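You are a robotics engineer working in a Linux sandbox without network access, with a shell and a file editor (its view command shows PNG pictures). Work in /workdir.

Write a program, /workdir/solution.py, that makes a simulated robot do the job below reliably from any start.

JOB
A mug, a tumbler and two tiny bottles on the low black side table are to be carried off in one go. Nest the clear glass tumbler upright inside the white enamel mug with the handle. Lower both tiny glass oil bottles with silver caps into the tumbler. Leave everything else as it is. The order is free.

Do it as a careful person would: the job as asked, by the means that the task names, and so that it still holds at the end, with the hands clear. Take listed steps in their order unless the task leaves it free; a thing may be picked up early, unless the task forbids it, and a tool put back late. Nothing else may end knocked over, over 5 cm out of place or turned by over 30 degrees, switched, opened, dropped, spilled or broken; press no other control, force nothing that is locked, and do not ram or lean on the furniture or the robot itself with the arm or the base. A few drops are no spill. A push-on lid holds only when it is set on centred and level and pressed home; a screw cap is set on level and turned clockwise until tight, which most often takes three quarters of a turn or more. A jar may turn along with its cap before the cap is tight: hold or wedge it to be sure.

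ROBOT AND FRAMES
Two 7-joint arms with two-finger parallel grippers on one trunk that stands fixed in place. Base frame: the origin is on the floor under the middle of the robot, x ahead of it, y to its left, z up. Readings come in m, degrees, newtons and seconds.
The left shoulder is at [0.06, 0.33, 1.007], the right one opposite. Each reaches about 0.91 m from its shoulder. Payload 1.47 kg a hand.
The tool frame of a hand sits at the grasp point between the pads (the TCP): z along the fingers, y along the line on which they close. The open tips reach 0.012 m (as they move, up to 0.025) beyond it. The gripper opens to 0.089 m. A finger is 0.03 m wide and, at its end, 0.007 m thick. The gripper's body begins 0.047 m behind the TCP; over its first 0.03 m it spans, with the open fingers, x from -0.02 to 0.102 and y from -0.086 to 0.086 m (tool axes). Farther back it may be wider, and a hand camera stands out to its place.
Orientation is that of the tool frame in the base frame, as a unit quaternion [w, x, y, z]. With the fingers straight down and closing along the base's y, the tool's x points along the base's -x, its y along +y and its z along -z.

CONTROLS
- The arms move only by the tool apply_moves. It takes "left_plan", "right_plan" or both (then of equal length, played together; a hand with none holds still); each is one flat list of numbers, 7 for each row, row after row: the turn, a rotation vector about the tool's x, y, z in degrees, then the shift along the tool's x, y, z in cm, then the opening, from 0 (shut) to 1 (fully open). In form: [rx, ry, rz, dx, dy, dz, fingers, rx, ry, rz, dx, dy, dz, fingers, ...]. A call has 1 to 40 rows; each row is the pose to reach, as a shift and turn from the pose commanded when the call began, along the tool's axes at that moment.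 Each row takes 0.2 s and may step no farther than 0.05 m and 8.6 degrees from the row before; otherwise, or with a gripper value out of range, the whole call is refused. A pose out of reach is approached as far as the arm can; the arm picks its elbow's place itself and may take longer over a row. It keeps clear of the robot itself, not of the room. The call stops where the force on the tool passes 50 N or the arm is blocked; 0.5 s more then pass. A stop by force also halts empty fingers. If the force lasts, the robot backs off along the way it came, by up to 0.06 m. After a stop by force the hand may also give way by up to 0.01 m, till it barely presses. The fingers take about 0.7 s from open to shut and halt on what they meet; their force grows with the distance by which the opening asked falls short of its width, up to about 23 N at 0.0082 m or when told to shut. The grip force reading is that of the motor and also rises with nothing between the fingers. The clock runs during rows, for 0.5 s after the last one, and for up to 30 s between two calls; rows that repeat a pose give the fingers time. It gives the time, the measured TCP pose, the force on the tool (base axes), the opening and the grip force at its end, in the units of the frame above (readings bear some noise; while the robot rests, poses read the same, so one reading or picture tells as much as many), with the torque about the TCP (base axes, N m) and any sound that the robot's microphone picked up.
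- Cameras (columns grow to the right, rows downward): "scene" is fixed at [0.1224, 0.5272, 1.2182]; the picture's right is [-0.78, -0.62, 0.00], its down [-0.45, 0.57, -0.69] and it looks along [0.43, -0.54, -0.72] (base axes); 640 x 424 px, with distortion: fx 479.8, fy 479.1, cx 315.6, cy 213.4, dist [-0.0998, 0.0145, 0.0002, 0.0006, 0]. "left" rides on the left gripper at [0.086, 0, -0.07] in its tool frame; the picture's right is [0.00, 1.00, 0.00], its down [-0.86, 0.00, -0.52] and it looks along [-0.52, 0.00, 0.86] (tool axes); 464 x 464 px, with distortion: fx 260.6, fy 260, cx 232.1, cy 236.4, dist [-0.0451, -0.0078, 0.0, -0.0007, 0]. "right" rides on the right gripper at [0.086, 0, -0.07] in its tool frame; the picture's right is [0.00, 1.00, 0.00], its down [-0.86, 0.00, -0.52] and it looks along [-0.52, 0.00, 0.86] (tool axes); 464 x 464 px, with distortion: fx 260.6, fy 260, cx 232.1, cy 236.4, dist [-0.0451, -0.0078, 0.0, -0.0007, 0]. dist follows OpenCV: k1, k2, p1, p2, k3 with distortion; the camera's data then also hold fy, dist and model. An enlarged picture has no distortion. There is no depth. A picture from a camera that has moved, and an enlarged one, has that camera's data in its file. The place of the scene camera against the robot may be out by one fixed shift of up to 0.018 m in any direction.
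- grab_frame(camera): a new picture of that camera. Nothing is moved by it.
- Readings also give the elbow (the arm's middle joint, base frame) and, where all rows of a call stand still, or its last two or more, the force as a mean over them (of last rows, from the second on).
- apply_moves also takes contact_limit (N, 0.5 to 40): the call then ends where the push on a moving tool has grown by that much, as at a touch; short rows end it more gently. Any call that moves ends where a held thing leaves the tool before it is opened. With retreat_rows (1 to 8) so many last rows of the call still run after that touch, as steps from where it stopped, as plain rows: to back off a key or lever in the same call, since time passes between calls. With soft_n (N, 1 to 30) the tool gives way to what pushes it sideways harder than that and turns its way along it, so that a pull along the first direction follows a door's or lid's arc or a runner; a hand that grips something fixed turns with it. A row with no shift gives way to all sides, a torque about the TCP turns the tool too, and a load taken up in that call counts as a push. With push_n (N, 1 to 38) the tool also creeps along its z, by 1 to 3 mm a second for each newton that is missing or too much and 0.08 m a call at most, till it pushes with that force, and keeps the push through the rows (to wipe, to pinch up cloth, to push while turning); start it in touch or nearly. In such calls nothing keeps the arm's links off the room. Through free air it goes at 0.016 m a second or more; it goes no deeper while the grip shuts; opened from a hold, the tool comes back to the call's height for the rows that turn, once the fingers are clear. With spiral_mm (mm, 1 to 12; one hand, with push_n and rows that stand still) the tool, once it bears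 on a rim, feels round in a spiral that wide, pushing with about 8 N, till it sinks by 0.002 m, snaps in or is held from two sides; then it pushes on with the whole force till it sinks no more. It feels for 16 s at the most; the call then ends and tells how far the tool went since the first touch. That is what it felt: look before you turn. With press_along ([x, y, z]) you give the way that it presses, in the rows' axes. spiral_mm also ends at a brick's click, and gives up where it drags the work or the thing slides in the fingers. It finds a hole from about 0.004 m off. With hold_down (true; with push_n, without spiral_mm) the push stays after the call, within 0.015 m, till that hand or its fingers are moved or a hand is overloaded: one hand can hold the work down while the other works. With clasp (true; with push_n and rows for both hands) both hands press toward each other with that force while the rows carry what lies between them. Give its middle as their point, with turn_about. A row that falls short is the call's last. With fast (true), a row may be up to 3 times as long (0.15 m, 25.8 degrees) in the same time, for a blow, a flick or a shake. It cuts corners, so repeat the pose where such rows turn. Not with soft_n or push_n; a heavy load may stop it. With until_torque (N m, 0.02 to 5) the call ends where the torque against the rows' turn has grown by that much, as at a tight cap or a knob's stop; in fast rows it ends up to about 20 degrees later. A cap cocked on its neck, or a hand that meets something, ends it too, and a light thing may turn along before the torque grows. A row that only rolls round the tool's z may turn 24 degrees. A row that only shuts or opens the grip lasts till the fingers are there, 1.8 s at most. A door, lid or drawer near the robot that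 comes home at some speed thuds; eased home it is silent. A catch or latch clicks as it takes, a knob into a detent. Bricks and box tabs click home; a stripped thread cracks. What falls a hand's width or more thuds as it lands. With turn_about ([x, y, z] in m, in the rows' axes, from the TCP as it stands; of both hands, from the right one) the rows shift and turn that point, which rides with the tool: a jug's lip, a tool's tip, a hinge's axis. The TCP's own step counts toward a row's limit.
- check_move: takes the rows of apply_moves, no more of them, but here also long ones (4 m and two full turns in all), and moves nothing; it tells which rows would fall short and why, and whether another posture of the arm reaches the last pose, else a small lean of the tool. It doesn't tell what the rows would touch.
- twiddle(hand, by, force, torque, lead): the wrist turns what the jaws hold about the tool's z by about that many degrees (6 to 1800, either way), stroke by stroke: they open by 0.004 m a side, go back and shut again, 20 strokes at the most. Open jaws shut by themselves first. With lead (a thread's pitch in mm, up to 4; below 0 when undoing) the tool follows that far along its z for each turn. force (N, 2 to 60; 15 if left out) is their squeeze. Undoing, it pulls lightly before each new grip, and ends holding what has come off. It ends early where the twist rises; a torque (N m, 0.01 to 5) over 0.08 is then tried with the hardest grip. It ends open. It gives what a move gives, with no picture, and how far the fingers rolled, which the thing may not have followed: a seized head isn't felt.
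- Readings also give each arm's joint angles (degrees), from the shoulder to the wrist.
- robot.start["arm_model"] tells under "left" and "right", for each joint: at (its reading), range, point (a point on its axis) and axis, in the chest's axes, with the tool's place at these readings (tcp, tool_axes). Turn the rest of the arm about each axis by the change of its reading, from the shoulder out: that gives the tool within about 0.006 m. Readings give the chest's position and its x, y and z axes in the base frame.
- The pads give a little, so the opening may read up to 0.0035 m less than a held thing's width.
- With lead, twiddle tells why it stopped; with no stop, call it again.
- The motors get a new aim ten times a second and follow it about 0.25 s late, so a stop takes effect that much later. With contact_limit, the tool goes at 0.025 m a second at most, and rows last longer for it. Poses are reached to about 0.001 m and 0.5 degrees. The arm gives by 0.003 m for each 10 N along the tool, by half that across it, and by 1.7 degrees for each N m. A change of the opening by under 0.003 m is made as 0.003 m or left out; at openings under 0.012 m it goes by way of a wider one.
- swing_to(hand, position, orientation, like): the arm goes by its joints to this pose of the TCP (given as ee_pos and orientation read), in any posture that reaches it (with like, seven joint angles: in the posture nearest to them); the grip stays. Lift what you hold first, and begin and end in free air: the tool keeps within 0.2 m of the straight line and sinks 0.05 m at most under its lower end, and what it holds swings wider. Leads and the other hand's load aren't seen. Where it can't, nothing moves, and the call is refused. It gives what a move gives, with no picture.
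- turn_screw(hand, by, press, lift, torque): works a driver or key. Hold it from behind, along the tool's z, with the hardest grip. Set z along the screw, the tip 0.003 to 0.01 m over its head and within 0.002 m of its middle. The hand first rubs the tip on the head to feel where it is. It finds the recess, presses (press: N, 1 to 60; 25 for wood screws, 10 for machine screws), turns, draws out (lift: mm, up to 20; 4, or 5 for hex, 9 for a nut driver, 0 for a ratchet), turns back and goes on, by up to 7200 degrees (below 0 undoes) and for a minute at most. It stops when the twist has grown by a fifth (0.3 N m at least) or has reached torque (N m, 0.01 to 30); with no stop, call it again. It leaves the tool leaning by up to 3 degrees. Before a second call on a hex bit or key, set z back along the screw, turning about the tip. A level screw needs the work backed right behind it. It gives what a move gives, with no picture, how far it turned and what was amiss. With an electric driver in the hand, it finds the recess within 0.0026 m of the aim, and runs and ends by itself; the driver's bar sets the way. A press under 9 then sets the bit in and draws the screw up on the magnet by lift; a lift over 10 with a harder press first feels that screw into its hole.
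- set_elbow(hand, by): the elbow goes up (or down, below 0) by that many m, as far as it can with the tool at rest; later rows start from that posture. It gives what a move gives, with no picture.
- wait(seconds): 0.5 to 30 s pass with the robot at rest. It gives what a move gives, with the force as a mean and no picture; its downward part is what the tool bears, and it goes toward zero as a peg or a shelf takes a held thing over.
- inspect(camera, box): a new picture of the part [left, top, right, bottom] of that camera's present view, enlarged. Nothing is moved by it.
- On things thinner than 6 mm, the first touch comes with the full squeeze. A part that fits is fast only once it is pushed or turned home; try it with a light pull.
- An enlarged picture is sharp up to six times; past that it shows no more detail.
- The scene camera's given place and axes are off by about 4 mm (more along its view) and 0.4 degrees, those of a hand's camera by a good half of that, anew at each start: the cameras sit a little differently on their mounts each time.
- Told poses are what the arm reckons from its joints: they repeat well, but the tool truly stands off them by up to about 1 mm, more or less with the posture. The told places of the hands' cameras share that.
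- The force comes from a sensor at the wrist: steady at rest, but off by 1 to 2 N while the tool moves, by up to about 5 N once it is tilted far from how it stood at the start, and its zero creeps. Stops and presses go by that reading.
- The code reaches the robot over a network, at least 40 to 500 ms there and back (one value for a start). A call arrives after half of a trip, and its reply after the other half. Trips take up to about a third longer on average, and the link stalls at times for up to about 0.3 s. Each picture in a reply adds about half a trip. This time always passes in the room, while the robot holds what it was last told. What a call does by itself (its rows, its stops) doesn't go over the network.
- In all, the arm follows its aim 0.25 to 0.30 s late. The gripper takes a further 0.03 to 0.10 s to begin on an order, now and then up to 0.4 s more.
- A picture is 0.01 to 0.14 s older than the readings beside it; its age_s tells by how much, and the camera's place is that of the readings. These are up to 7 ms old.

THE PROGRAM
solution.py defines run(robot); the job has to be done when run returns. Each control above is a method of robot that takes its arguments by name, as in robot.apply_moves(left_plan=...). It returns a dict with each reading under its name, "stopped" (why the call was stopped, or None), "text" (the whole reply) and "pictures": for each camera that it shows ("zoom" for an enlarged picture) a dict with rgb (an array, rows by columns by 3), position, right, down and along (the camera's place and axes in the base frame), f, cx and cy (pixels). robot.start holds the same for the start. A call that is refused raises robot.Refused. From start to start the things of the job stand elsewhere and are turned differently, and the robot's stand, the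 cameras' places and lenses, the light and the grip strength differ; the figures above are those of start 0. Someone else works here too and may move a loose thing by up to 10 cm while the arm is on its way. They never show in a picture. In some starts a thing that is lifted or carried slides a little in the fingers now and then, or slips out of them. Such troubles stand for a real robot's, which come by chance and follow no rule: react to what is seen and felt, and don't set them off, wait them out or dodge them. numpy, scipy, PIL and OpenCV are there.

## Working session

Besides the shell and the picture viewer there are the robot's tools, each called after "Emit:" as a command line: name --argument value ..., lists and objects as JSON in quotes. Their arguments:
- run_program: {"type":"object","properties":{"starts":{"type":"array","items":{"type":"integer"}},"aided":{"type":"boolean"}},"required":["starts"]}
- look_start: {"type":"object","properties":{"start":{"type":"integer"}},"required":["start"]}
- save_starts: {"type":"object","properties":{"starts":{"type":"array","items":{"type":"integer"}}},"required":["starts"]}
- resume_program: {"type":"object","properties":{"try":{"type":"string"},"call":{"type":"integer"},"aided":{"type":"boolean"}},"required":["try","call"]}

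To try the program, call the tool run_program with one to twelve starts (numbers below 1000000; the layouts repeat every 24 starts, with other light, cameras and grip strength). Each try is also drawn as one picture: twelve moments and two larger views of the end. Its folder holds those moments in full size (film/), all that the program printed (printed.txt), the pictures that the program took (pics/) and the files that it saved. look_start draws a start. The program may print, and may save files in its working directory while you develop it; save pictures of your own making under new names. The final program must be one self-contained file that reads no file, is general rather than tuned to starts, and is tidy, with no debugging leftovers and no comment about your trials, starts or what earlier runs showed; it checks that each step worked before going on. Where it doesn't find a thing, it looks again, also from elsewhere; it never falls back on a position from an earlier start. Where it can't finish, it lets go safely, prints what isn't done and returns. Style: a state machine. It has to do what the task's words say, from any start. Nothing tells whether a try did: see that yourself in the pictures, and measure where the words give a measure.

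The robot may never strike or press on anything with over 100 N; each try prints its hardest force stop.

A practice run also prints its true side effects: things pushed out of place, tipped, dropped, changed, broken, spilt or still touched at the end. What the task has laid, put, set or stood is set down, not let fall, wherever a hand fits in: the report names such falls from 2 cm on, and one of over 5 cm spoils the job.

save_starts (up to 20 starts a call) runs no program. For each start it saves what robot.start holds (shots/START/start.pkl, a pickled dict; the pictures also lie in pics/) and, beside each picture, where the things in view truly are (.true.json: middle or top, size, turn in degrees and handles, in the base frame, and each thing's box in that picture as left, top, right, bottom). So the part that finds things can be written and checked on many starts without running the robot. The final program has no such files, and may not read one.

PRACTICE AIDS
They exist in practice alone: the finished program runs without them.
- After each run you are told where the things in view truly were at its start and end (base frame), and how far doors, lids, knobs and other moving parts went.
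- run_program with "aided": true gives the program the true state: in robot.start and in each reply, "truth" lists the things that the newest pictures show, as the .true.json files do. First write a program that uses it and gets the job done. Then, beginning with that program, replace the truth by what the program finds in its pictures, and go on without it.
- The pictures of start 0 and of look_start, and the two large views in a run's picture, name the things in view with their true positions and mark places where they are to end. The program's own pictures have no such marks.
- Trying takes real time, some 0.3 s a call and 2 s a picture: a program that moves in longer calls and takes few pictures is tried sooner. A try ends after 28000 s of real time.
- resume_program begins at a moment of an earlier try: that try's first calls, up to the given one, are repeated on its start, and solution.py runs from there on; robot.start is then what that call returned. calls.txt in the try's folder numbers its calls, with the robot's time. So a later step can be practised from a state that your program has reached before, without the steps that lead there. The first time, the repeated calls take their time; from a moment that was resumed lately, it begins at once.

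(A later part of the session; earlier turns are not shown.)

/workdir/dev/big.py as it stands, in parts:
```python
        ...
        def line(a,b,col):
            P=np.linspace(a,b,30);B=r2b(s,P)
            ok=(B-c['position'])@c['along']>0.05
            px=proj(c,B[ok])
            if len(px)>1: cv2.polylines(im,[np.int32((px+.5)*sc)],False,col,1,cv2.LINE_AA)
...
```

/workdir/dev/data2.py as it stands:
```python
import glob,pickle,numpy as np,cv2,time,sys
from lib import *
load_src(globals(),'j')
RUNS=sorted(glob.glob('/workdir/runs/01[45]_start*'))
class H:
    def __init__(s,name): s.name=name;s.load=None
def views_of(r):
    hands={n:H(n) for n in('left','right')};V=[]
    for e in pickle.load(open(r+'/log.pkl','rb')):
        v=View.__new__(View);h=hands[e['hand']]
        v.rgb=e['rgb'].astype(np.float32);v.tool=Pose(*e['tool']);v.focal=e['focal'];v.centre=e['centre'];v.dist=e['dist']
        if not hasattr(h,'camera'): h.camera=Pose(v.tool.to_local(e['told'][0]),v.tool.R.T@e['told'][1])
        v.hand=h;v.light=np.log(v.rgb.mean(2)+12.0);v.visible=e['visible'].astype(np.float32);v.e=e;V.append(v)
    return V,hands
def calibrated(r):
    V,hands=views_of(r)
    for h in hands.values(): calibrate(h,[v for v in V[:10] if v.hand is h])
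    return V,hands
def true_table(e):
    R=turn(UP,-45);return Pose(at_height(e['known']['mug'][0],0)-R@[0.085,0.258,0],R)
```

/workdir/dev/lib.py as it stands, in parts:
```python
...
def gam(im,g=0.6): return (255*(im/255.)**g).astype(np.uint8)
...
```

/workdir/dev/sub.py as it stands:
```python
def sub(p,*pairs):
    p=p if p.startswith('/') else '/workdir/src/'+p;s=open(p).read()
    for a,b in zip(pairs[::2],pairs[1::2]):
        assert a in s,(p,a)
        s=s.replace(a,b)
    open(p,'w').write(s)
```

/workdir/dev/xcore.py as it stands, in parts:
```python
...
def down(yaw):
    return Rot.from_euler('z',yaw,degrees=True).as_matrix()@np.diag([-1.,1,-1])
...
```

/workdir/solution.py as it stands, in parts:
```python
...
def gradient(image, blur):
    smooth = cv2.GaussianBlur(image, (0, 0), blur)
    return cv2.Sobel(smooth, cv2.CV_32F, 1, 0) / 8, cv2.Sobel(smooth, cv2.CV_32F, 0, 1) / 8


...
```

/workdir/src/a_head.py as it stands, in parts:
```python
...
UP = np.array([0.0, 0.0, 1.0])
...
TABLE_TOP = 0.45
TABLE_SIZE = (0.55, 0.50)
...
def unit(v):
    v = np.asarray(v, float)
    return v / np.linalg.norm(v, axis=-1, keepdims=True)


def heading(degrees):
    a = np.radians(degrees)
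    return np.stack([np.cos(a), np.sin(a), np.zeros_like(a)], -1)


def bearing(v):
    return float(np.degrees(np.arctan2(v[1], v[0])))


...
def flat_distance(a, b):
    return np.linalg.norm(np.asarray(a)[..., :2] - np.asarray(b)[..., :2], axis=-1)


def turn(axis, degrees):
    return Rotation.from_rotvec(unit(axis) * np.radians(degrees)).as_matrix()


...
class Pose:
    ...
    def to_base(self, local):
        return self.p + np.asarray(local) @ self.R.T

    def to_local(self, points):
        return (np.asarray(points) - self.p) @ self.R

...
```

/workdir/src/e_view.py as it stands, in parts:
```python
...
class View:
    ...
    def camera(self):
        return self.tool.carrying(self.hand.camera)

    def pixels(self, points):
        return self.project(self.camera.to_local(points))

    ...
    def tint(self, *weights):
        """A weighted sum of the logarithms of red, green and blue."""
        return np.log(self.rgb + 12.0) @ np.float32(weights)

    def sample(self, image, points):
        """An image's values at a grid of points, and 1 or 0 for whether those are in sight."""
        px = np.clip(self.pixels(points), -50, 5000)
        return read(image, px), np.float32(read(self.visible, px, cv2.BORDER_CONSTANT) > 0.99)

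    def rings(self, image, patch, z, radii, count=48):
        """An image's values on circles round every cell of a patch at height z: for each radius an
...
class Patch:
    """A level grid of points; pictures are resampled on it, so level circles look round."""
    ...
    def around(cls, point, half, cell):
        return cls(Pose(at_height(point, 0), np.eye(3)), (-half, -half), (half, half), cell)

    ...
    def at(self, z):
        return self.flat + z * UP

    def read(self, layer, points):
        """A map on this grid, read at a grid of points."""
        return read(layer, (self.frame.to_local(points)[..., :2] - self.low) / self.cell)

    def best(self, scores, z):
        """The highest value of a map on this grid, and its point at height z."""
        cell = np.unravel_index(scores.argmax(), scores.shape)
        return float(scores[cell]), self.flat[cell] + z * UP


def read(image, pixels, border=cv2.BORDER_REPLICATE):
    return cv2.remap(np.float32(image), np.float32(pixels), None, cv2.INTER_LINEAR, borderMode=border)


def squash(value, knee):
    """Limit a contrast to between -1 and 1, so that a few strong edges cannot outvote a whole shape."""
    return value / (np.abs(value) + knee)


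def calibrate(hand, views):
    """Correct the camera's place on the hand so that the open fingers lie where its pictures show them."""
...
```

```bash
cd /workdir/dev; for f in ring.py r2.py r3.py w3.py w4.py w5.py b1.py; do echo "#### $f"; cat $f; done
```

```text
#### ring.py
from data import *
def blue(v):
    l=np.log(v.rgb+12.0);return l[...,2]-(l[...,0]+l[...,1])/2
def ring(view,image,patch,z,radii,resp,knee,blur,n=40):
    m=int(max(radii)/patch.cell)+2
    h,w=patch.flat.shape[:2]
    wide=Patch(patch.frame,patch.low-m*patch.cell,patch.low+(np.array([w,h])-1+m)*patch.cell,patch.cell)
    im,seen=view.sample(wide.at(z),image);seen=seen.astype(np.float32)
    if blur: im=cv2.GaussianBlur(im,(0,0),blur/patch.cell)
    mid=(np.array(im.shape[::-1])-1)/2
    tot=np.zeros((h,w),np.float32);cnt=tot.copy()
    for d in heading(np.arange(n)*360/n)[:,:2]/patch.cell:
        r=resp(*[cv2.getRectSubPix(im,(w,h),tuple(mid+d*k)) for k in radii])
        s=cv2.getRectSubPix(seen,(w,h),tuple(mid+d*radii[-1]))
        tot+=s*r/(abs(r)+knee);cnt+=s
    return tot/n,cnt/n
#### r2.py
from c1 import *
def sat(x,k): return x/(abs(x)+k)
def ring2(view,image,patch,z,radii,resp,blur,n=48):
    m=int(max(radii)/patch.cell)+2
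    h,w=patch.flat.shape[:2]
    wide=Patch(patch.frame,patch.low-m*patch.cell,patch.low+(np.array([w,h])-1+m)*patch.cell,patch.cell)
    im,seen=view.sample(wide.at(z),image);seen=seen.astype(np.float32)
    if blur: im=cv2.GaussianBlur(im,(0,0),blur/patch.cell)
    mid=(np.array(im.shape[::-1])-1)/2
    D=heading(np.arange(n)*360/n)[:,:2]/patch.cell
    cut=lambda I,k:np.array([cv2.getRectSubPix(I,(w,h),tuple(mid+d*k)) for d in D])
    s=cut(seen,radii[-1])
    return (s*resp(*[cut(im,k) for k in radii])).mean(0),s.mean(0)
def two(R,w,d,k): return (R-w-d,R-w+d,R+w-d,R+w+d),lambda a,b,c,e:(sat(abs(a-b),k)+sat(abs(c-e),k))/2
def two_s(R,w,d,k,p): return (R-w-d,R-w+d,R+w-d,R+w+d),lambda a,b,c,e:(sat(np.maximum(a-b,p*(b-a)),k)+sat(np.maximum(e-c,p*(c-e)),k))/2
def val(R,w,k,q): return (R-w,R,R+w),lambda a,b,c:sat((a+c)/2-b-q*abs(a-c)/2,k)
ALL=[calibrated(ri)[0] for ri in range(12)]
def test(name,variants,h,kinds=('confirm',),img=lambda v:v.light):
  for lab,(radii,resp),blur in variants:
    E={}
    for V in ALL:
      for v in V:
        e=v.e
        if e['kind'] in kinds and e['thing']==name:
            c=top(e,name)+(h-MARK[name][1])*UP;P=Patch.around(c,0.009,0.0003)
            m,cnt=ring2(v,img(v),P,c[2],radii,resp,blur);p,s=peak(P,m);d=1000*(at_height(p,c[2])-c)
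            q=v.camera.p-c;steep=np.hypot(*q[:2])<0.2*q[2]
            E.setdefault('held' if e['kind']=='held' else 'down' if steep else 'load' if e['loaded'] else v.hand.name+' nest'*int(c[2]>0.555),[]).append([*(d@turn(UP,bearing(v.tool.R[:,0])))[:2],*d[:2],s,m[flat_distance(P.flat,p)>0.005].max()])
    print(lab)
    for k,a in sorted(E.items()):
        a=np.array(a);print(f'   {k:10}',len(a),'med',np.median(a,0).round(2),'sd',a.std(0)[:4].round(2),'max',np.abs(a[:,:2]).max(0).round(1),'min',a[:,4].min().round(2),'ratio',(a[:,4]/a[:,5]).min().round(2))
if __name__=='__main__':
  test('tumbler',[('two .0387',two(0.0387,0.0013,0.0004,0.08),0.00025),('two k.03',two(0.0387,0.0013,0.0004,0.03),0.00025),('two s',two_s(0.0387,0.0013,0.0004,0.05,0.4),0.00025),('two s .039',two_s(0.0391,0.0012,0.0004,0.05,0.4),0.00025),('val',val(0.0387,0.002,0.05,0.8),0.0003)],0.0907)
#### r3.py
from r2 import *
SP={'tumbler':(two(0.0388,0.0013,0.0004,0.06),0.0907,lambda v:v.light,0.00025),'mug':(val(0.043,0.003,0.08,0.3),0.079,lambda v:-blue(v),0.0003)}
for n in('tall bottle','short bottle'): SP[n]=(((0.0067-0.0008,0.0067+0.0008),lambda a,b:sat(a-b,0.5)),MARK[n][1],lambda v:v.light,0.0003)
def measure(v,n,half=0.009):
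    (radii,resp),h,img,blur=SP[n];c=top(v.e,n)+(h-MARK[n][1])*UP;P=Patch.around(c,half,0.0003)
    m,cnt=ring2(v,img(v),P,c[2],radii,resp,blur);p,s=peak(P,m);return at_height(p,c[2]),c,s
if __name__=='__main__':
  D=[]
  for ri,V in enumerate(ALL):
    o={'left':[],'right':[]}
    for v in V:
        e=v.e
        if e['kind'] in('confirm',):
            n=e['thing'];p,c,s=measure(v,n);d=1000*(p-c)@turn(UP,bearing(v.tool.R[:,0]));q=v.camera.p-c
            o[e['hand']].append(f"{n[:2]}{np.degrees(np.arctan2(np.hypot(*q[:2]),q[2])):.0f}:{d[0]:.1f},{d[1]:.1f}")
            l=v.camera.to_local(p)
            D.append(dict(run=ri,hand=e['hand'],n=n,c=c,d=l[:2]/l[2],told=e['told'],tool=e['tool'],s=s,loaded=e['loaded'],yaw=e['known'][n][2]))
    for i,h in enumerate(o): print(RUNS[ri][-7:],h[0],(1000*M[2*ri+i]).round(1),' '.join(o[h]))
  pickle.dump(D,open('/tmp/D.pkl','wb'))
#### w3.py
from ring import *
import time
K=[('a',(0.003,0.010),lambda a,b:a-b,0.3),('b',(0.0,0.0045,0.0095),lambda o,a,b:np.minimum(o,a)-b,0.3),('c',(0.0,0.0045,0.011),lambda o,a,b:np.minimum(o,a)-b,0.3),
('d',(0.0,0.0045,0.0095),lambda o,a,b:np.minimum(o,a)-b-0.15,0.2),('e',(0.0,0.0045,0.0095,0.018),lambda o,a,b,c:np.minimum(o,a)-np.maximum(b,c),0.3)]
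print([k[0] for k in K])
for r in RUNS:
    V,hands=views_of(r);S=[v for v in V if v.e['kind']=='survey'][:6];T=true_table(S[0].e)
    P=Patch(T,(0.0,0.0),(0.55,0.40),0.00125);out=[]
    kn=S[0].e['known']
    for lab,radii,resp,knee in K:
        o=[]
        for name in('tall bottle','short bottle'):
            c=kn[name][0];z=0.45+MARK[name][1]
            maps=[ring(v,v.light,P,z,radii,resp,knee,0,16)[0] for v in S]
            tot=sum(np.maximum(ndimage.maximum_filter(m,7),0) for m in maps)
            near=flat_distance(P.flat,c);n2=np.minimum(flat_distance(P.flat,kn['tall bottle'][0]),flat_distance(P.flat,kn['short bottle'][0]))
            k=np.argmax(np.where(n2>0.02,tot,-9))
            o.append(f"{tot[near<0.006].max():.2f}/{tot[near>0.015].max():.2f}/{tot[n2>0.02].max():.2f}")
        out.append(' '.join(o))
    print(r[-7:],' | '.join(out),T.to_local(P.flat.reshape(-1,3)[k]).round(2)[:2])
#### w4.py
from r2 import *
def stack(view,image,patch,z,radii,n):
    m=int(max(radii)/patch.cell)+2
    h,w=patch.flat.shape[:2]
    wide=Patch(patch.frame,patch.low-m*patch.cell,patch.low+(np.array([w,h])-1+m)*patch.cell,patch.cell)
    im,seen=view.sample(wide.at(z),image);seen=seen.astype(np.float32)
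    mid=(np.array(im.shape[::-1])-1)/2
    D=heading(np.arange(n)*360/n)[:,:2]/patch.cell
    cut=lambda I,k:np.array([cv2.getRectSubPix(I,(w,h),tuple(mid+d*k)) for d in D])
    return [cut(im,k) for k in radii],cut(seen,radii[-1])
def v1(a,b,c): return sat(np.sort(a,0)[1]-np.sort(np.minimum(b,c),0)[-2],0.3)
def v2(a,b,c): return sat(np.sort(a,0)[1]-np.sort(b,0)[-3],0.3)
def v3(a,b,c): return sat(np.sort(a,0)[1]-np.sort(c,0)[-2],0.3)
def v4(a,b,c): return sat(np.sort(a,0)[1]-np.maximum(np.sort(b,0)[-6],np.sort(c,0)[-3]),0.3)
def v5(a,b,c): return sat(np.sort(a,0)[1]-np.maximum(np.sort(b,0)[-6],np.sort(c,0)[-2]),0.15)
if __name__=='__main__':
 for ri,V in enumerate(ALL):
    S=[v for v in V if v.e['kind']=='survey'][:6];T=true_table(S[0].e);kn=S[0].e['known']
    P=Patch(T,(0.0,0.0),(0.55,0.40),0.00125);out=[]
    st={z:[stack(v,v.light,P,z,(0.0038,0.010,0.015),16) for v in S] for z in(0.5,0.478)}
    dt,ds=(flat_distance(P.flat,kn[n][0]) for n in N[2:])
    for f in(v1,v2,v3,v4,v5):
        t,s=(sum(ndimage.maximum_filter(np.maximum(f(*a),0)*b.min(0),5) for a,b in st[z]) for z in st)
        oth=np.minimum(dt,ds)>0.025;k=np.argmax(np.maximum(t,s)*oth)
        out.append(f"{t[dt<.005].max():.1f}/{s[dt<.02].max():.1f} {s[ds<.005].max():.1f}/{t[ds<.02].max():.1f} {np.maximum(t,s)[oth].max():.1f}@{T.to_local(P.flat.reshape(-1,3)[k])[0]:.2f},{T.to_local(P.flat.reshape(-1,3)[k])[1]:.2f}")
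    print(RUNS[ri][-7:],' | '.join(out))
#### w5.py
from w4 import *
def u1(a,b,c): return sat(np.sort(a,0)[1]-np.sort(b,0)[-3],0.3)
def u2(a,b,c): return sat(np.sort(a,0)[1]-np.maximum(np.sort(b,0)[-6],np.sort(c,0)[-2]),0.3)
def u3(a,b,c): return np.minimum(sat(a-b,0.3).mean(0),sat(a.mean(0)-np.sort(c,0)[-2],0.15))
def u4(a,b,c): return sat(a-b,0.3).mean(0)*np.clip((a.mean(0)-np.sort(c,0)[-2])/0.4,0,1)
for radii in((0.0038,0.010,0.015),(0.005,0.0085,0.015)):
 for ri,V in enumerate(ALL):
    S=[v for v in V if v.e['kind']=='survey'][:6];T=true_table(S[0].e);kn=S[0].e['known']
    P=Patch(T,(0.0,0.0),(0.55,0.40),0.00125);out=[];L=T.to_local(P.flat);ok=(L[...,1]<0.27)|((L[...,0]<0.26)&(L[...,1]<0.33))
    st={z:[stack(v,v.light,P,z,radii,16) for v in S] for z in(0.5,0.478)}
    dt,ds=(flat_distance(P.flat,kn[n][0]) for n in N[2:])
    for f in(u1,u2,u3,u4):
        t,s=(sum(np.maximum(f(*a),0)*b.min(0) for a,b in st[z]) for z in st)
        oth=(np.minimum(dt,ds)>0.025)&ok;k=np.argmax(np.maximum(t,s)*oth)
        out.append(f"{t[dt<.005].max():.1f}/{s[dt<.02].max():.1f} {s[ds<.005].max():.1f}/{t[ds<.02].max():.1f} {np.maximum(t,s)[oth].max():.1f}@{L.reshape(-1,3)[k][0]:.2f},{L.reshape(-1,3)[k][1]:.2f}")
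    print(RUNS[ri][-7:],' | '.join(out))
 print()
#### b1.py
from ring import *
import sys,pickle
def mk(k): return lambda a,b,c:(a+c)/2-b-k*abs(a-c)/2
def score(v,name,P,z):
    px=v.pixel_size(at_height(P.frame.p,z));fine=px<0.0008
    bl=0.0003 if fine else 0
    if name=='mug': return ring(v,-blue(v),P,z,(0.0405,0.0435,0.0465),mk(.3),0.08,bl)
    if name=='tumbler': return ring(v,v.light,P,z,(0.0387-.0027,0.0387,0.0387+.0027),mk(.3),0.08,bl)
    w=max(0.0008,1.2*px)
    return ring(v,v.light,P,z,(0.0067-w,0.0067+w),lambda a,b:a-b,0.5,bl,20)
def peak(P,m):
    i,j=np.unravel_index(m.argmax(),m.shape)
    if not(0<i<m.shape[0]-1 and 0<j<m.shape[1]-1): return P.flat[i,j].copy(),0
    f=lambda a,b,c:(a-c)/(2*(a-2*b+c)-1e-9)
    return P.flat[i,j]+P.cell*np.array([f(*m[i,j-1:j+2]),f(*m[i-1:i+2,j]),0]),m[i,j]
def fit(v,name,c,half=0.009,cell=0.0004):
    P=Patch.around(c,half,cell);m,cnt=score(v,name,P,c[2]);p,s=peak(P,m)
    return at_height(p,c[2]),s,cnt.mean()
N=['mug','tumbler','tall bottle','short bottle']
def top(e,n):
    c=e['known'][n][0].copy()
    if c[2]<0.455: c[2]=0.45
    return c+MARK[n][1]*UP
def bundle(obs,hands,start):
    names=list(start)
    def res(x):
        out=[(x[:12].reshape(2,6)/[.0023,.0023,.0035,.004,.004,.004]).ravel()]
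        for v,n,d,sig in obs:
            cam=mounted(v.told,x[:6] if v.hand.name=='left' else x[6:12]);k=12+2*names.index(n)
            l=cam.to_local([x[k],x[k+1],start[n][2]]);out.append((l[:2]-d*l[2])/sig)
        return np.concatenate(out)
    r=least_squares(res,np.concatenate([np.zeros(12)]+[start[n][:2] for n in names]),loss='soft_l1',f_scale=2,x_scale=0.001)
    hands['left'].mount,hands['right'].mount=r.x[:6],r.x[6:12]
    return {n:at_height(r.x[12+2*k:],start[n][2]) for k,n in enumerate(names)},r.fun[12:]
if __name__=='__main__':
  E={}
  for r in RUNS:
    V,hands=views_of(r);S=V[:10];obs=[]
    st={n:top(S[9].e,n) for n in N}
    for v in S:
        for n in N:
            p,s,c=fit(v,n,st[n])
            if c>0.6 and s>0.25*c:
                l=v.camera.to_local(p);obs.append((v,n,l[:2]/l[2],0.0007))
    got,f=bundle(obs,hands,st)
    print(r[-7:],len(obs),'rms',np.sqrt(np.mean(f**2)).round(1),[(1000*(got[n]-st[n])[:2]).round(1).tolist() for n in N],(1000*hands['left'].mount).round(1),(1000*hands['right'].mount).round(1))
    o=[]
    for v in V[10:]:
        e=v.e
        if e['kind']=='confirm':
            c=top(e,e['thing']);p,s,cnt=fit(v,e['thing'],c,0.012);d=1000*(p-c)@v.tool.R
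            d=1000*(p-c);o.append(f"{e['thing'][:2]}{e['hand'][0]} {np.hypot(*d[:2]):.1f}")
            E.setdefault((e['thing'],e['hand'],e['loaded'],c[2]>0.555),[]).append([*(d@turn(UP,bearing(v.tool.R[:,0])))[:2],s,cnt])
    print('     ',' '.join(o))
  for k,a in E.items():
    a=np.array(a);print(k,len(a),'mean',a.mean(0).round(2),'sd',a.std(0).round(2),'max',np.abs(a[:,:2]).max(0).round(1),'min score',a[:,2].min().round(2))
```

```bash
cd /workdir/dev; cat > /workdir/src/f_table.py <<'E'
# ---------------------------------------------------------------- finding the table

def table_maps(views, patch):
    """For each cell at the table's height: the two components of a sharp step toward lighter ground, and
    how much lighter than the dark table top it is. Views count the more, the steeper they look down."""
    points = patch.at(TABLE_TOP)
    total, weights = np.zeros_like(points) + [0, 0, 0.025], 0.05
    for view in views:
        light, seen = view.sample(view.light, points)
        weight = seen * unit(view.camera.p - points)[..., 2] ** 4
        if weight.max() > 0.13:
            slope = np.dstack(np.gradient(cv2.GaussianBlur(light, (0, 0), 1.0))[::-1])
            slope /= np.linalg.norm(slope, axis=2, keepdims=True) + 0.05
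            lighter = np.clip(2 * (light - np.percentile(light[weight > 0.13], 15)) - 0.3, 0, 1)
            total += weight[..., None] * np.dstack([slope - cv2.GaussianBlur(slope, (0, 0), 4.0), lighter])
            weights = weights + weight[..., None]
    return total / weights


def table_fits(views, guess, span, twists, cell):
    """Frames of the table (origin under its front left corner, x along its front) within `span` of a guess,
    each with how well it sets a dark top against lighter ground: (fit, frame), the best first."""
    (width, depth), band = TABLE_SIZE, 0.048
    border = span + band + np.radians(twists.max()) * (0.6 + span)
    ground = Patch(guess, (-border, -border), (width + border, depth + border), cell)
    maps, size = table_maps(views, ground), round(2 * span / cell) + 1

    def mean(layer, x, y, across, deep):
        """For each place of the corner, the mean of a layer over a rectangle in the table's frame."""
        means = cv2.blur(layer, (int(across / cell) + 1, int(deep / cell) + 1), anchor=(0, 0))
        return means[round((y + band) / cell):, round((x + band) / cell):][:size, :size]

    fits = []
    for twist in twists:
        spin = turn(UP, twist)
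        corners = Patch(Pose(guess.p, spin @ guess.R), (-span, -span), (span, span), cell)
        area = Patch(corners.frame, corners.low - band, corners.high + TABLE_SIZE + band, cell)
        rightward, backward, lighter = cv2.split(ground.read(maps, area.flat) @ np.float32(spin))
        front, rear = 0.7 * width, 0.4 * width      # as far as these edges stand free
        edges = mean(backward, 0, depth, rear, 0) / 2 - mean(backward, 0, 0, front, 0) - mean(rightward, 0, 0, 0, depth)
        bands = (mean(lighter, 0, -band, front, band) - mean(lighter, 0, 0, front, band)
                 + mean(lighter, -band, 0, band, depth) - mean(lighter, 0, 0, band, depth)
                 + (mean(lighter, 0, depth, rear, band) - mean(lighter, 0, depth - band, rear, band)) / 2)
        fit = edges + (bands - mean(lighter, 0, 0, width, depth / 2)) / 2
        fits += [(value, Pose(corner, corners.frame.R)) for value, corner in corners.peaks(fit, 0, 0.06, 2)]
    return sorted(fits, key=lambda pair: -pair[0])


E
PYTHONPATH=. python3 - <<'E'
from sub import sub
sub('e_view.py','''    def best(self, scores, z):
        """The highest value of a map on this grid, and its point at height z."""
        cell = np.unravel_index(scores.argmax(), scores.shape)
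        return float(scores[cell]), self.flat[cell] + z * UP
''','''    def best(self, scores, z):
        """The highest value of a map on this grid, and its point at height z."""
        cell = np.unravel_index(scores.argmax(), scores.shape)
        return float(scores[cell]), self.flat[cell] + z * UP

    def peaks(self, scores, z, apart, count):
        """The same for several values that lie well apart, the highest first."""
        found = [self.best(scores, z)]
        while len(found) < count:
            scores = np.where(flat_distance(self.flat, found[-1][1]) > apart, scores, -np.inf)
            found.append(self.best(scores, z))
        return found
''')
E
cat > t8.py <<'E'
from data2 import *
E=[]
for r in RUNS:
    V,hands=views_of(r);G=true_table(V[9].e);t=time.time()
    F=table_fits(V[:4]+V[8:9],Pose(np.array([0.3,0.15,0]),turn(UP,-45)),0.4,np.arange(-29.6,30,1.2),0.004);s,T=F[0]
    riv=max(f for f,P in F if flat_distance(P.p,T.p)>0.06)
    o=f"{r[-7:]} {(1000*G.to_local(T.p)[:2]).round(1)} {bearing(T.R[:,0])+45:.2f} {s:.2f} {riv:.2f} {time.time()-t:.1f}s"
    for h in hands.values(): calibrate(h,[v for v in V[:10] if v.hand is h])
    t=time.time();s,T=table_fits(V[:10],T,0.03,np.arange(-3,3.1,0.25),0.0015)[0];far=1000*(G.to_local(T.to_base([.55,.1,0]))-[.55,.1,0])[:2];E.append(far)
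    print(o,'|',(1000*G.to_local(T.p)[:2]).round(1),round(bearing(T.R[:,0])+45,2),round(s,2),far.round(1),round(time.time()-t,1))
print(np.mean(E,0),np.std(E,0))
E
python3 t8.py
```

```text
_start0 [4.1 2.2] 0.40 1.39 0.74 0.7s | [-0.4  0.7] -0.1 0.93 [-0.2 -0.3] 0.6
start21 [-0.1  2.7] -0.80 1.04 0.64 0.6s | [ 2.9 -1.8] 0.2 0.68 [2.6 0.1] 0.5
_start3 [4.4 2.2] 0.40 0.63 0.49 0.6s | [1.4 2.2] -0.1 0.47 [1.6 1.2] 0.5
_start9 [-0.5  3.7] -0.80 0.98 0.60 0.6s | [2.5 2.2] -0.3 0.69 [ 3.  -0.7] 0.6
start10 [1.8 4.8] -0.80 0.94 0.55 0.6s | [1.8 0.3] -0.05 0.7 [ 1.9 -0.2] 0.6
start11 [10.7  0.5] 0.40 0.99 0.60 0.6s | [ 3.2 -1. ] 0.15 0.66 [3.  0.4] 0.6
start14 [ 4.5 -9.8] 0.40 0.83 0.61 0.6s | [ 3.  -3.8] 0.4 0.56 [2.2 0. ] 0.6
start19 [ 6.8 -3.6] 0.40 0.82 0.64 0.6s | [ 3.8 -2.1] 0.15 0.6 [ 3.5 -0.6] 0.6
_start2 [ 0.9 -2.5] 0.40 1.04 0.61 0.6s | [ 2.4 -4. ] 0.4 0.68 [ 1.7 -0.2] 0.5
start23 [-4.1 -1.2] -0.80 0.89 0.57 0.6s | [ 1.9 -2.7] 0.2 0.58 [ 1.5 -0.8] 0.6
_start4 [0.8 1.5] 0.40 1.05 0.62 0.7s | [ 3.9 -3. ] 0.4 0.6 [3.1 0.8] 0.6
_start6 [4.2 0.4] 0.40 1.11 0.72 0.7s | [ 2.7 -1.1] 0.15 0.65 [2.5 0.3] 0.6
[2.19672742 0.0096858 ] [0.96275459 0.58024766]
```

```bash
cd /workdir/dev; cat > u1.py <<'E'
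from data2 import *
ims=[]
for r in RUNS:
    V,hands=calibrated(r);T=true_table(V[9].e);kn=V[9].e['known'];W=V[:10]
    P=Patch(T,(0,0),(0.55,0.33),0.003)
    # tube
    tot=0
    lv=[np.percentile(l[s>0],30) for l,s in (v.sample(v.light,P.at(0.45)) for v in W)]
    for h in (0.02,0.05,0.08,0.11,0.14):
        a=[]
        for v,l0 in zip(W,lv):
            l,s=v.sample(v.light,P.at(0.45+h));a.append(np.where(s>0,np.clip((l-l0)/0.7,0,1),np.nan))
        a=np.array(a);n=np.isfinite(a).sum(0)
        tot=tot+np.nansum(a,0)/(n+0.5)/5
    tube=cv2.GaussianBlur(tot**4,(0,0),0.008/P.cell)
    pk=P.peaks(tube,0.45,0.06,2)
    o=f"{r[-7:]} tube {(1000*(T.to_local(pk[0][1])[:2]-[0.35,0.098])).round()} {pk[0][0]:.2f} {pk[1][0]:.2f}"
    maps=[]
    for v in W:
        a,b,s=v.rings(v.tint(1,-0.5,-0.5),P,0.708,(0.004,0.016),12)
        maps.append(s.min(0)*np.maximum(squash(a.min(0)-np.median(b,0),0.3),0))
    ball=sum(maps);pk=P.peaks(ball,0.45,0.04,2)
    print(o,f"ball {(1000*(T.to_local(pk[0][1])[:2]-[0.496,0.213])).round()} {pk[0][0]:.2f} {pk[1][0]:.2f}",[round(float(P.read(m,pk[0][1][None,None])[0,0]),1) for m in maps])
    ims.append(np.hstack([tube,ball/2])[::-1])
cv2.imwrite('t.jpg',np.uint8(np.clip(255*np.vstack([np.hstack(ims[i:i+3]) for i in(0,3,6,9)]),0,255)))
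E
python3 u1.py
```

```text
_start0 tube [-2.  1.] 0.78 0.31 ball [-1. -9.] 1.25 0.74 [0.0, 0.4, 0.0, 0.4, 0.0, 0.4, 0.0, 0.0, 0.0, 0.0]
start21 tube [-2.  1.] 0.79 0.51 ball [-7. -6.] 1.14 0.68 [0.0, 0.0, 0.0, 0.4, 0.0, 0.3, 0.5, 0.0, 0.0, 0.0]
_start3 tube [-2.  1.] 0.77 0.37 ball [5. 6.] 0.97 0.73 [0.0, 0.0, 0.1, 0.3, 0.0, 0.4, 0.1, 0.0, 0.0, 0.0]
_start9 tube [-2.  1.] 0.77 0.51 ball [-4. -9.] 1.21 0.52 [0.0, 0.0, 0.0, 0.4, 0.4, 0.4, 0.0, 0.0, 0.0, 0.0]
start10 tube [-2.  1.] 0.77 0.41 ball [5. 0.] 1.38 0.95 [0.0, 0.0, 0.0, 0.4, 0.5, 0.5, 0.0, 0.0, 0.0, 0.0]
start11 tube [-2.  1.] 0.75 0.57 ball [ 2. -6.] 2.07 0.60 [0.0, 0.5, 0.0, 0.5, 0.5, 0.5, 0.0, 0.0, 0.0, 0.0]
start14 tube [-2.  1.] 0.78 0.36 ball [5. 0.] 1.47 0.66 [0.0, 0.0, 0.2, 0.3, 0.0, 0.5, 0.4, 0.0, 0.0, 0.0]
start19 tube [-2.  1.] 0.76 0.50 ball [5. 0.] 1.79 1.02 [0.0, 0.0, 0.4, 0.4, 0.5, 0.5, 0.0, 0.0, 0.0, 0.0]
_start2 tube [-2.  1.] 0.78 0.32 ball [-4. -6.] 1.83 0.67 [0.0, 0.4, 0.0, 0.5, 0.0, 0.5, 0.5, 0.0, 0.0, 0.0]
start23 tube [-2.  1.] 0.77 0.27 ball [-7. -3.] 1.13 0.87 [0.0, 0.0, 0.0, 0.3, 0.0, 0.4, 0.5, 0.0, 0.0, 0.0]
_start4 tube [1. 1.] 0.76 0.50 ball [ 2. -9.] 0.77 0.64 [0.0, 0.0, 0.0, 0.5, 0.0, 0.3, 0.0, 0.0, 0.0, 0.0]
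_start6 tube [-2.  1.] 0.77 0.50 ball [ 5. -3.] 1.70 0.84 [0.0, 0.0, 0.3, 0.4, 0.5, 0.5, 0.0, 0.0, 0.0, 0.0]
```

```bash
cd /workdir/dev; cat > u2.py <<'E'
from data2 import *
rows=[]
for r in RUNS:
    V,hands=calibrated(r);T=true_table(V[9].e);W=V[:10];row=[]
    c=T.to_base([0.496,0.213,0.708])
    for v in W:
        px=v.pixels(c);im=cv2.getRectSubPix(np.uint8(v.rgb),(64,48),tuple(px))[...,::-1]
        im=cv2.resize(gam(im,0.8),None,fx=2.2,fy=2.2,interpolation=cv2.INTER_CUBIC)
        if not(0<px.min() and px.max()<464): im[:]=0
        cv2.drawMarker(im,(70,52),(0,255,0),0,5);row.append(im)
    rows.append(np.hstack(row))
cv2.imwrite('t.jpg',np.vstack(rows[::2]))
E
python3 u2.py
```

```text
(no output)
```

View /workdir/dev/t.jpg

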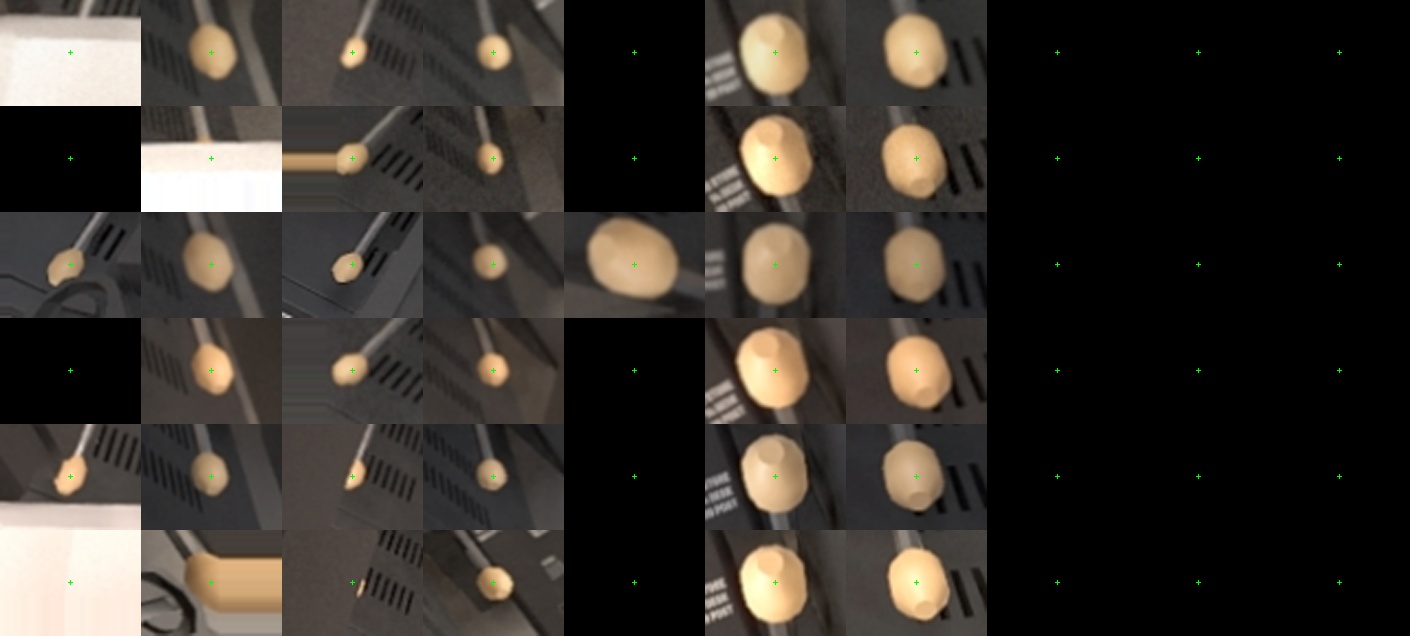

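```bash
cd /workdir/dev; cat > u1.py <<'E'
from data2 import *
for r in RUNS:
    V,hands=calibrated(r);T=true_table(V[9].e);kn=V[9].e['known'];W=V[:10]
    P=Patch(T,(0,0),(0.55,0.33),0.003);o=r[-7:]
    for var in range(4):
        maps=[]
        for v in W:
            img=v.tint(1.5,0,-1) if var in(0,1) else v.tint(1,0,-1)
            a,b,s=v.rings(img,P,0.708,(0.005,0.02),12)
            c=v.sample(img,P.at(0.708))[1]
            m=squash(a.min(0)-np.sort(b,0)[-4],0.3)
            if var==3:
                a,b,s=v.rings(v.light,P,0.708,(0.005,0.02),12);m=np.minimum(m,squash(a.min(0)-np.sort(b,0)[-4],0.5))
            maps.append(c*(np.maximum(m,0)-0.15*(var>0)))
        ball=cv2.GaussianBlur(sum(maps),(0,0),1);pk=P.peaks(ball,0.45,0.04,2)
        o+=f" | {(1000*(T.to_local(pk[0][1])[:2]-[0.496,0.213])).round()} {pk[0][0]:.2f} {pk[1][0]:.2f}"
    print(o)
E
python3 u1.py
```

```text
_start0 | [-1. -3.] 2.85 0.91 | [-1.  0.] 2.24 0.06 | [-1. -3.] 1.16 -0.09 | [-1.  0.] 1.11 -0.15
start21 | [-1. -3.] 2.41 1.27 | [-1. -3.] 1.86 0.50 | [-1. -3.] 1.04 0.00 | [-1.  0.] 0.89 0.00
_start3 | [ 2. -0.] 2.49 0.88 | [ 2. -0.] 1.89 0.10 | [5. 0.] 0.68 0.00 | [ 2. -0.] 0.61 0.00
_start9 | [-1. -3.] 2.53 0.85 | [-1. -3.] 1.93 0.12 | [-1. -3.] 1.19 0.19 | [-1. -3.] 0.82 0.00
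start10 | [ 2. -0.] 4.02 0.80 | [ 2. -0.] 3.17 0.17 | [ 2. -0.] 1.99 0.00 | [ 2. -0.] 1.85 0.00
start11 | [-1.  0.] 3.55 0.77 | [-1.  0.] 2.80 0.07 | [-1.  0.] 1.90 0.00 | [-1.  0.] 1.46 0.00
start14 | [-1.  0.] 3.22 0.86 | [-1.  0.] 2.50 0.15 | [-1.  0.] 1.13 0.00 | [-1.  0.] 1.07 0.00
start19 | [-1.  0.] 4.26 0.86 | [-1.  0.] 3.37 0.08 | [-1.  0.] 1.84 0.00 | [-1.  0.] 1.76 0.00
_start2 | [-1. -3.] 3.22 0.72 | [-1. -3.] 2.53 -0.00 | [-1. -3.] 1.58 -0.09 | [-1. -3.] 1.48 -0.15
start23 | [-1. -3.] 2.44 0.79 | [-1. -3.] 1.88 0.20 | [-1. -3.] 1.14 -0.14 | [-1. -3.] 1.03 -0.23
_start4 | [-1. -3.] 2.40 0.65 | [-1. -3.] 1.85 0.24 | [ 2. -0.] 0.56 -0.11 | [-1. -3.] 0.41 -0.15
_start6 | [-1. -3.] 3.28 0.93 | [ 2. -0.] 2.58 0.34 | [ 2. -0.] 1.54 0.00 | [ 2. -0.] 1.42 0.00
```

```bash
cd /workdir/dev; cat > /workdir/src/g_cues.py <<'E'
# ---------------------------------------------------------------- what the things look like
# Each cue tells, for the cells of a patch, how much a view looks like a thing's mark at height z.

def blue_rim(view, patch, z):
    inner, on, outer, seen = view.rings(view.tint(-0.5, -0.5, 1), patch, z, (0.040, 0.043, 0.046))
    return (seen * squash(on - (inner + outer) / 2 - 0.3 * np.abs(inner - outer), 0.08)).mean(0)


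def glass_line(view, patch, z):
    """From afar, the tumbler's rim is one dark line."""
    inner, on, outer, seen = view.rings(view.light, patch, z, (0.0357, 0.0387, 0.0417))
    return (seen * squash((inner + outer) / 2 - on - 0.15 * np.abs(inner - outer), 0.03)).mean(0)


def glass_edges(view, patch, z):
    """From near, the rim shows both edges of the wall."""
    *circles, seen = view.rings(view.light, patch, z, (0.0371, 0.0379, 0.0397, 0.0405))
    return (seen * squash(np.abs(np.subtract(circles[::2], circles[1::2])), 0.06)).mean((0, 1))


def cap_spot(view, patch, z):
    """From afar, a cap is a light spot with little else that is light around it."""
    *circles, seen = view.rings(view.light, patch, z, (0.0038, 0.010, 0.015), 16)
    inner, middle, outer = np.sort(circles, 1)
    return seen.min(0) * np.maximum(squash(inner[1] - np.maximum(middle[-6], outer[-2]), 0.3), 0)


def cap_edge(view, patch, z):
    inner, outer, seen = view.rings(view.light, patch, z, (0.0059, 0.0075))
    return (seen * squash(inner - outer, 0.5)).mean(0)


def wooden_knob(view, patch, z):
    tan = view.tint(1.5, 0, -1)
    inner, outer, _ = view.rings(tan, patch, z, (0.005, 0.02), 12)
    spot = np.maximum(squash(inner.min(0) - np.sort(outer, 0)[-4], 0.3), 0) - 0.15
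    return cv2.GaussianBlur(spot * view.sample(tan, patch.at(z))[1], (0, 0), 0.003 / patch.cell)


def lighter_than_table(views, patch, z):
    """For each view, how much lighter than the table top it is toward the cells at height z (NaN out of sight)."""
    layers = []
    for view in views:
        top, in_sight = view.sample(view.light, patch.at(TABLE_TOP))
        if in_sight.any():
            light, seen = view.sample(view.light, patch.at(z))
            layers.append(np.where(seen > 0, light - np.percentile(top[in_sight > 0], 30), np.nan))
    return np.array(layers)


def white_column(views, patch, heights):
    """How much of the vertical over each cell is light from every side."""
    layers = np.clip([lighter_than_table(views, patch, z) / 0.7 for z in heights], 0, 1)
    share = (np.nansum(layers, 1) / (np.isfinite(layers).sum(1) + 0.5)).mean(0)
    return cv2.GaussianBlur(share ** 4, (0, 0), 0.008 / patch.cell)


E
cat > u3.py <<'E'
from data2 import *
CUE={'mug':(blue_rim,0.079),'tumbler':(glass_edges,0.0907),'tall bottle':(cap_edge,0.05),'short bottle':(cap_edge,0.028)}
E={}
for r in RUNS:
    V,hands=calibrated(r)
    for v in V:
        e=v.e
        if e['kind'] not in('confirm','held'): continue
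        n=e['thing'];cue,h=CUE[n];c=e['known'][n][0].copy()
        if c[2]<0.455: c[2]=0.45
        c=c+h*UP;ex=e['expected']
        if e['kind']=='confirm' and flat_distance(ex,c)>0.01:
            P=Patch.around(ex,0.015,0.0004);m=cue(v,P,c[2]);print('moved',n,(c-ex).round(3),m.max().round(2),(m.max()-np.median(m)).round(2));continue
        P=Patch.around(c,0.015,0.0004);m=cue(v,P,c[2]);s,p=P.best(m,c[2])
        fs=[]
        for a in (0,90,180,270):
            Q=Patch.around(c+0.023*heading(a),0.015,0.0004);q=cue(v,Q,c[2]);fs.append((q.max(),q.max()-np.median(q)))
        q=v.camera.p-c;steep=np.hypot(*q[:2])<0.2*q[2]
        dz=0
        if n=='tumbler':
            Q=Patch.around(c,0.009,0.0004);b=max(Q.best(cue(v,Q,c[2]+d),c[2]+d)[0:1]+(d,) for d in np.arange(-0.006,0.0061,0.001));dz=b[1]
            p3=Q.best(cue(v,Q,c[2]+dz),c[2]+dz)[1]
        else: p3=p
        E.setdefault((n,'held' if e['kind']=='held' else 'down' if steep else 'load' if e['loaded'] else 'nest' if c[2]>0.555 else 'free'),[]).append([s,s-np.median(m),*np.max(fs,0),1000*flat_distance(p,c),1000*dz,1000*flat_distance(p3,c)])
for k,a in sorted(E.items()):
    a=np.array(a);print(k,len(a),'true min',a[:,:2].min(0).round(2),'false max',a[:,2:4].max(0).round(2),'err',a[:,4].mean().round(1),a[:,4].max().round(1),'dz',a[:,5].mean().round(1),a[:,5].std().round(1),'err3',a[:,6].mean().round(1),a[:,6].max().round(1))
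E
time python3 u3.py
```

```text
moved tumbler [-0.003  0.03   0.091] 0.24 0.06
('mug', 'free') 12 true min [0.5 0.6] false max [0.15 0.24] err 1.7 3.0 dz 0.0 0.0 err3 1.7 3.0
('mug', 'load') 12 true min [0.34 0.44] false max [0.06 0.13] err 1.1 2.3 dz 0.0 0.0 err3 1.1 2.3
('short bottle', 'down') 2 true min [0.53 0.55] false max [0.18 0.19] err 2.0 2.1 dz 0.0 0.0 err3 2.0 2.1
('short bottle', 'free') 34 true min [0.32 0.33] false max [0.22 0.22] err 0.9 2.6 dz 0.0 0.0 err3 0.9 2.6
('short bottle', 'held') 24 true min [0.15 0.15] false max [0.26 0.27] err 2.1 7.4 dz 0.0 0.0 err3 2.1 7.4
('tall bottle', 'free') 36 true min [0.35 0.36] false max [0.28 0.28] err 0.8 1.8 dz 0.0 0.0 err3 0.8 1.8
('tall bottle', 'held') 24 true min [0.17 0.17] false max [0.27 0.28] err 1.7 15.8 dz 0.0 0.0 err3 1.7 15.8
('tumbler', 'down') 24 true min [0.68 0.34] false max [0.47 0.2 ] err 0.9 2.8 dz -2.8 1.4 err3 1.0 2.4
('tumbler', 'free') 14 true min [0.62 0.31] false max [0.48 0.2 ] err 1.3 2.8 dz 1.2 0.6 err3 0.8 1.8
('tumbler', 'held') 12 true min [0.39 0.16] false max [0.38 0.24] err 2.9 8.6 dz 1.8 1.2 err3 2.0 4.3
('tumbler', 'load') 24 true min [0.53 0.23] false max [0.5  0.24] err 0.7 1.9 dz 0.4 1.4 err3 0.8 2.4
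('tumbler', 'nest') 12 true min [0.68 0.33] false max [0.53 0.2 ] err 1.2 3.0 dz 1.8 1.2 err3 1.4 3.8
real	0m14.607s
user	0m14.448s
sys	0m0.530s
```

```bash
cd /workdir/dev; cat > u4.py <<'E'
from data2 import *
for r in RUNS:
    V,hands=calibrated(r);T=true_table(V[9].e);kn=V[9].e['known'];W=V[4:10]
    P=Patch(T,(0,0),(0.55,0.33),0.00125);o=r[-7:];t=time.time()
    for n,cue,z in(('mug',blue_rim,0.529),('tumbler',glass_line,0.542),('tumbler',glass_line,0.5407)):
        maps=[cue(v,P,z) for v in W];m=sum(maps);pk=P.peaks(m,z,0.015,2)
        if n=='tumbler': m=np.where(flat_distance(P.flat,kn['mug'][0])>0.075,m,0);pk=P.peaks(m,z,0.015,2)
        o+=f" | {n[:3]} {(1000*(pk[0][1]-kn[n][0])[:2]).round(1)} {pk[0][0]:.2f} {pk[1][0]:.2f} {max(x[flat_distance(P.flat,kn[n][0])>0.015].max() for x in maps):.2f}"
    Q=Patch.around(kn['mug'][0],0.005,0.00125)
    print(o,'nested',round(max(sum(glass_line(v,Q,z) for v in W).max() for z in np.arange(0.56,0.585,0.003)),2),round(time.time()-t,1))
E
time python3 u4.py
```

```text
_start0 | mug [-1.2  0.5] 0.42 0.04 0.07 | tum [3.6 0.8] 0.92 0.34 0.34 | tum [3.6 0.8] 0.88 0.36 0.33 nested 0.1 1.1
start21 | mug [-1.2  0.5] 0.67 0.04 0.09 | tum [2.1 0.2] 1.52 0.44 0.35 | tum [2.1 0.2] 1.51 0.46 0.37 nested 0.17 0.9
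_start3 | mug [-2.1  1.4] 0.78 0.03 0.08 | tum [-0.5  0.3] 1.85 0.48 0.35 | tum [-0.5  0.3] 1.86 0.55 0.37 nested 0.09 0.8
_start9 | mug [-0.4  1.4] 0.96 0.03 0.05 | tum [1.9 2. ] 0.80 0.37 0.38 | tum [1.1 1.2] 0.72 0.30 0.37 nested 0.45 0.8
start10 | mug [-1.2  0.5] 0.64 0.02 0.05 | tum [ 2.2 -1.8] 0.70 0.32 0.38 | tum [0.4 0. ] 0.60 0.32 0.38 nested 0.52 0.8
start11 | mug [-0.4  1.4] 0.64 0.03 0.07 | tum [1.4 1.1] 2.31 0.43 0.33 | tum [-0.4  1.1] 2.18 0.43 0.38 nested 0.53 0.9
start14 | mug [-1.2  0.5] 0.71 0.01 0.08 | tum [1.1 1.5] 1.57 0.42 0.37 | tum [1.1 1.5] 1.77 0.38 0.34 nested 0.24 0.8
start19 | mug [-0.4 -0.4] 0.88 0.02 0.05 | tum [ 1.5 -0.5] 2.68 0.37 0.36 | tum [ 0.6 -1.4] 2.65 0.32 0.35 nested 0.17 0.9
_start2 | mug [-2.1  1.4] 0.78 0.02 0.06 | tum [ 1.7 -0.9] 1.46 0.55 0.34 | tum [0.8 0. ] 1.63 0.45 0.38 nested 0.2 0.8
start23 | mug [-1.2  0.5] 0.76 -0.00 0.07 | tum [2.2 1.2] 1.46 0.50 0.41 | tum [1.3 0.3] 1.43 0.45 0.40 nested 0.19 0.9
_start4 | mug [-1.2  0.5] 1.00 0.02 0.13 | tum [1.1 0.6] 2.76 0.46 0.36 | tum [ 0.2 -0.3] 2.33 0.47 0.37 nested 0.22 0.8
_start6 | mug [0.5 0.5] 0.83 -0.00 0.05 | tum [0.5 0.7] 2.68 0.33 0.35 | tum [0.5 0.7] 2.56 0.39 0.37 nested 0.56 0.8
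real	0m14.843s
user	0m13.469s
sys	0m1.989s
```

```bash
cd /workdir; ls runs; grep -h -E "SLID|slipped|seat heights|over floor|set down|confirm" runs/01[345]*/printed.txt | cut -c1-150
```

```text
003_start13
004_start13
005_start13
006_start13
007_start13
008_start0
009_start1
010_start1
010_start10
010_start3
010_start9
011_start9
012_start9
013_start0
013_start3
013_start5
013_start9
014_start0
014_start21
014_start3
014_start9
015_start10
015_start11
015_start14
015_start19
015_start2
015_start23
015_start4
015_start6
grip: the tumbler slipped out of the fingers
seat heights [0.021 0.005] 0.003
  confirm tumbler [ 0.5 -1.9 -4. ] tilt 2 at 198.5
set down [ 0.0003 -0.0005 -0.0002]
bottle over floor [0.0008 0.0006 0.0035]
set down [0.     0.0001 0.0005]
bottle over floor [0.0001 0.0002 0.0122]
seat heights [0.0192 0.0047] 0.001
  SLID tall bottle [-2.6 -0.1  1.7] tilt 1
set down [ 0.0004  0.0001 -0.0002]
bottle over floor [-0.     -0.0001  0.0014]
set down [0.0003 0.0004 0.0001]
bottle over floor [-0.0003 -0.      0.0105]
grip: the tumbler slipped out of the fingers
seat heights [0.0156 0.012  0.0042] 0.0007
set down [ 0.0003  0.0003 -0.    ]
bottle over floor [-0.0002  0.0005  0.002 ]
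set down [ 0.0001 -0.0002  0.0013]
bottle over floor [0.     0.0001 0.0112]
  confirm tumbler [-3. 30.  0.] tilt 0 at 54.0
  SLID tumbler [-1.2 -0.8  1.5] tilt 0
seat heights [0.0181 0.0033] 0.0002
set down [ 0.0001  0.0001 -0.0001]
bottle over floor [-0.0002  0.0005  0.0006]
set down [ 0.      0.0002 -0.0001]
bottle over floor [0.0003 0.     0.0112]
  SLID tumbler [ 0.6 -0.1  2.8] tilt 0
seat heights [0.0055] 0.0
set down [-0.0001  0.0005  0.0002]
bottle over floor [0.0002 0.0002 0.0008]
set down [-0.0005 -0.      0.0001]
bottle over floor [0.0001 0.     0.0153]
seat heights [0.0041] 0.0009
set down [ 0.0006 -0.0006  0.0002]
bottle over floor [ 0.0001 -0.0002  0.0024]
set down [0.     0.0001 0.0003]
bottle over floor [0.0007 0.0003 0.0306]
seat heights [0.0081 0.0186 0.0151 0.0138] 0.0009
set down [ 0.0005  0.0006 -0.0001]
bottle over floor [-0.0005  0.0004  0.002 ]
set down [0.0001 0.     0.0001]
bottle over floor [-0.0005 -0.0004  0.0126]
seat heights [0.0068] 0.0063
  confirm tumbler [-0.7 -0.4 -6.3] tilt 0 at 100.9
set down [-0.0004  0.0003  0.    ]
bottle over floor [-0.001  -0.0003  0.001 ]
set down [0.     0.0009 0.0001]
bottle over floor [ 0.001 -0.     0.018]
seat heights [0.0185 0.0033] 0.0005
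set down [0.0004 0.0005 0.    ]
bottle over floor [0.0004 0.0004 0.0003]
set down [0.0007 0.0005 0.    ]
bottle over floor [-0.0003  0.0006  0.0117]
seat heights [0.0048] 0.001
set down [ 0.0002 -0.      0.0001]
bottle over floor [ 0.0001 -0.001   0.0007]
set down [0.0003 0.0002 0.0001]
bottle over floor [ 0.0004 -0.0007  0.0116]
seat heights [0.0188 0.004 ] 0.0012
  SLID tall bottle [-3.   0.   2.6] tilt 1
set down [ 0.0005  0.     -0.0002]
bottle over floor [-0.0001 -0.0003  0.0019]
set down [-0.0007 -0.0005  0.0003]
bottle over floor [-0.0008  0.0006  0.0124]
seat heights [0.019  0.0045] 0.001
set down [ 0.0001 -0.0004  0.    ]
bottle over floor [ 0.0004 -0.0003  0.0001]
set down [-0.0001 -0.0003  0.    ]
bottle over floor [-0.0007 -0.0006  0.0115]
```

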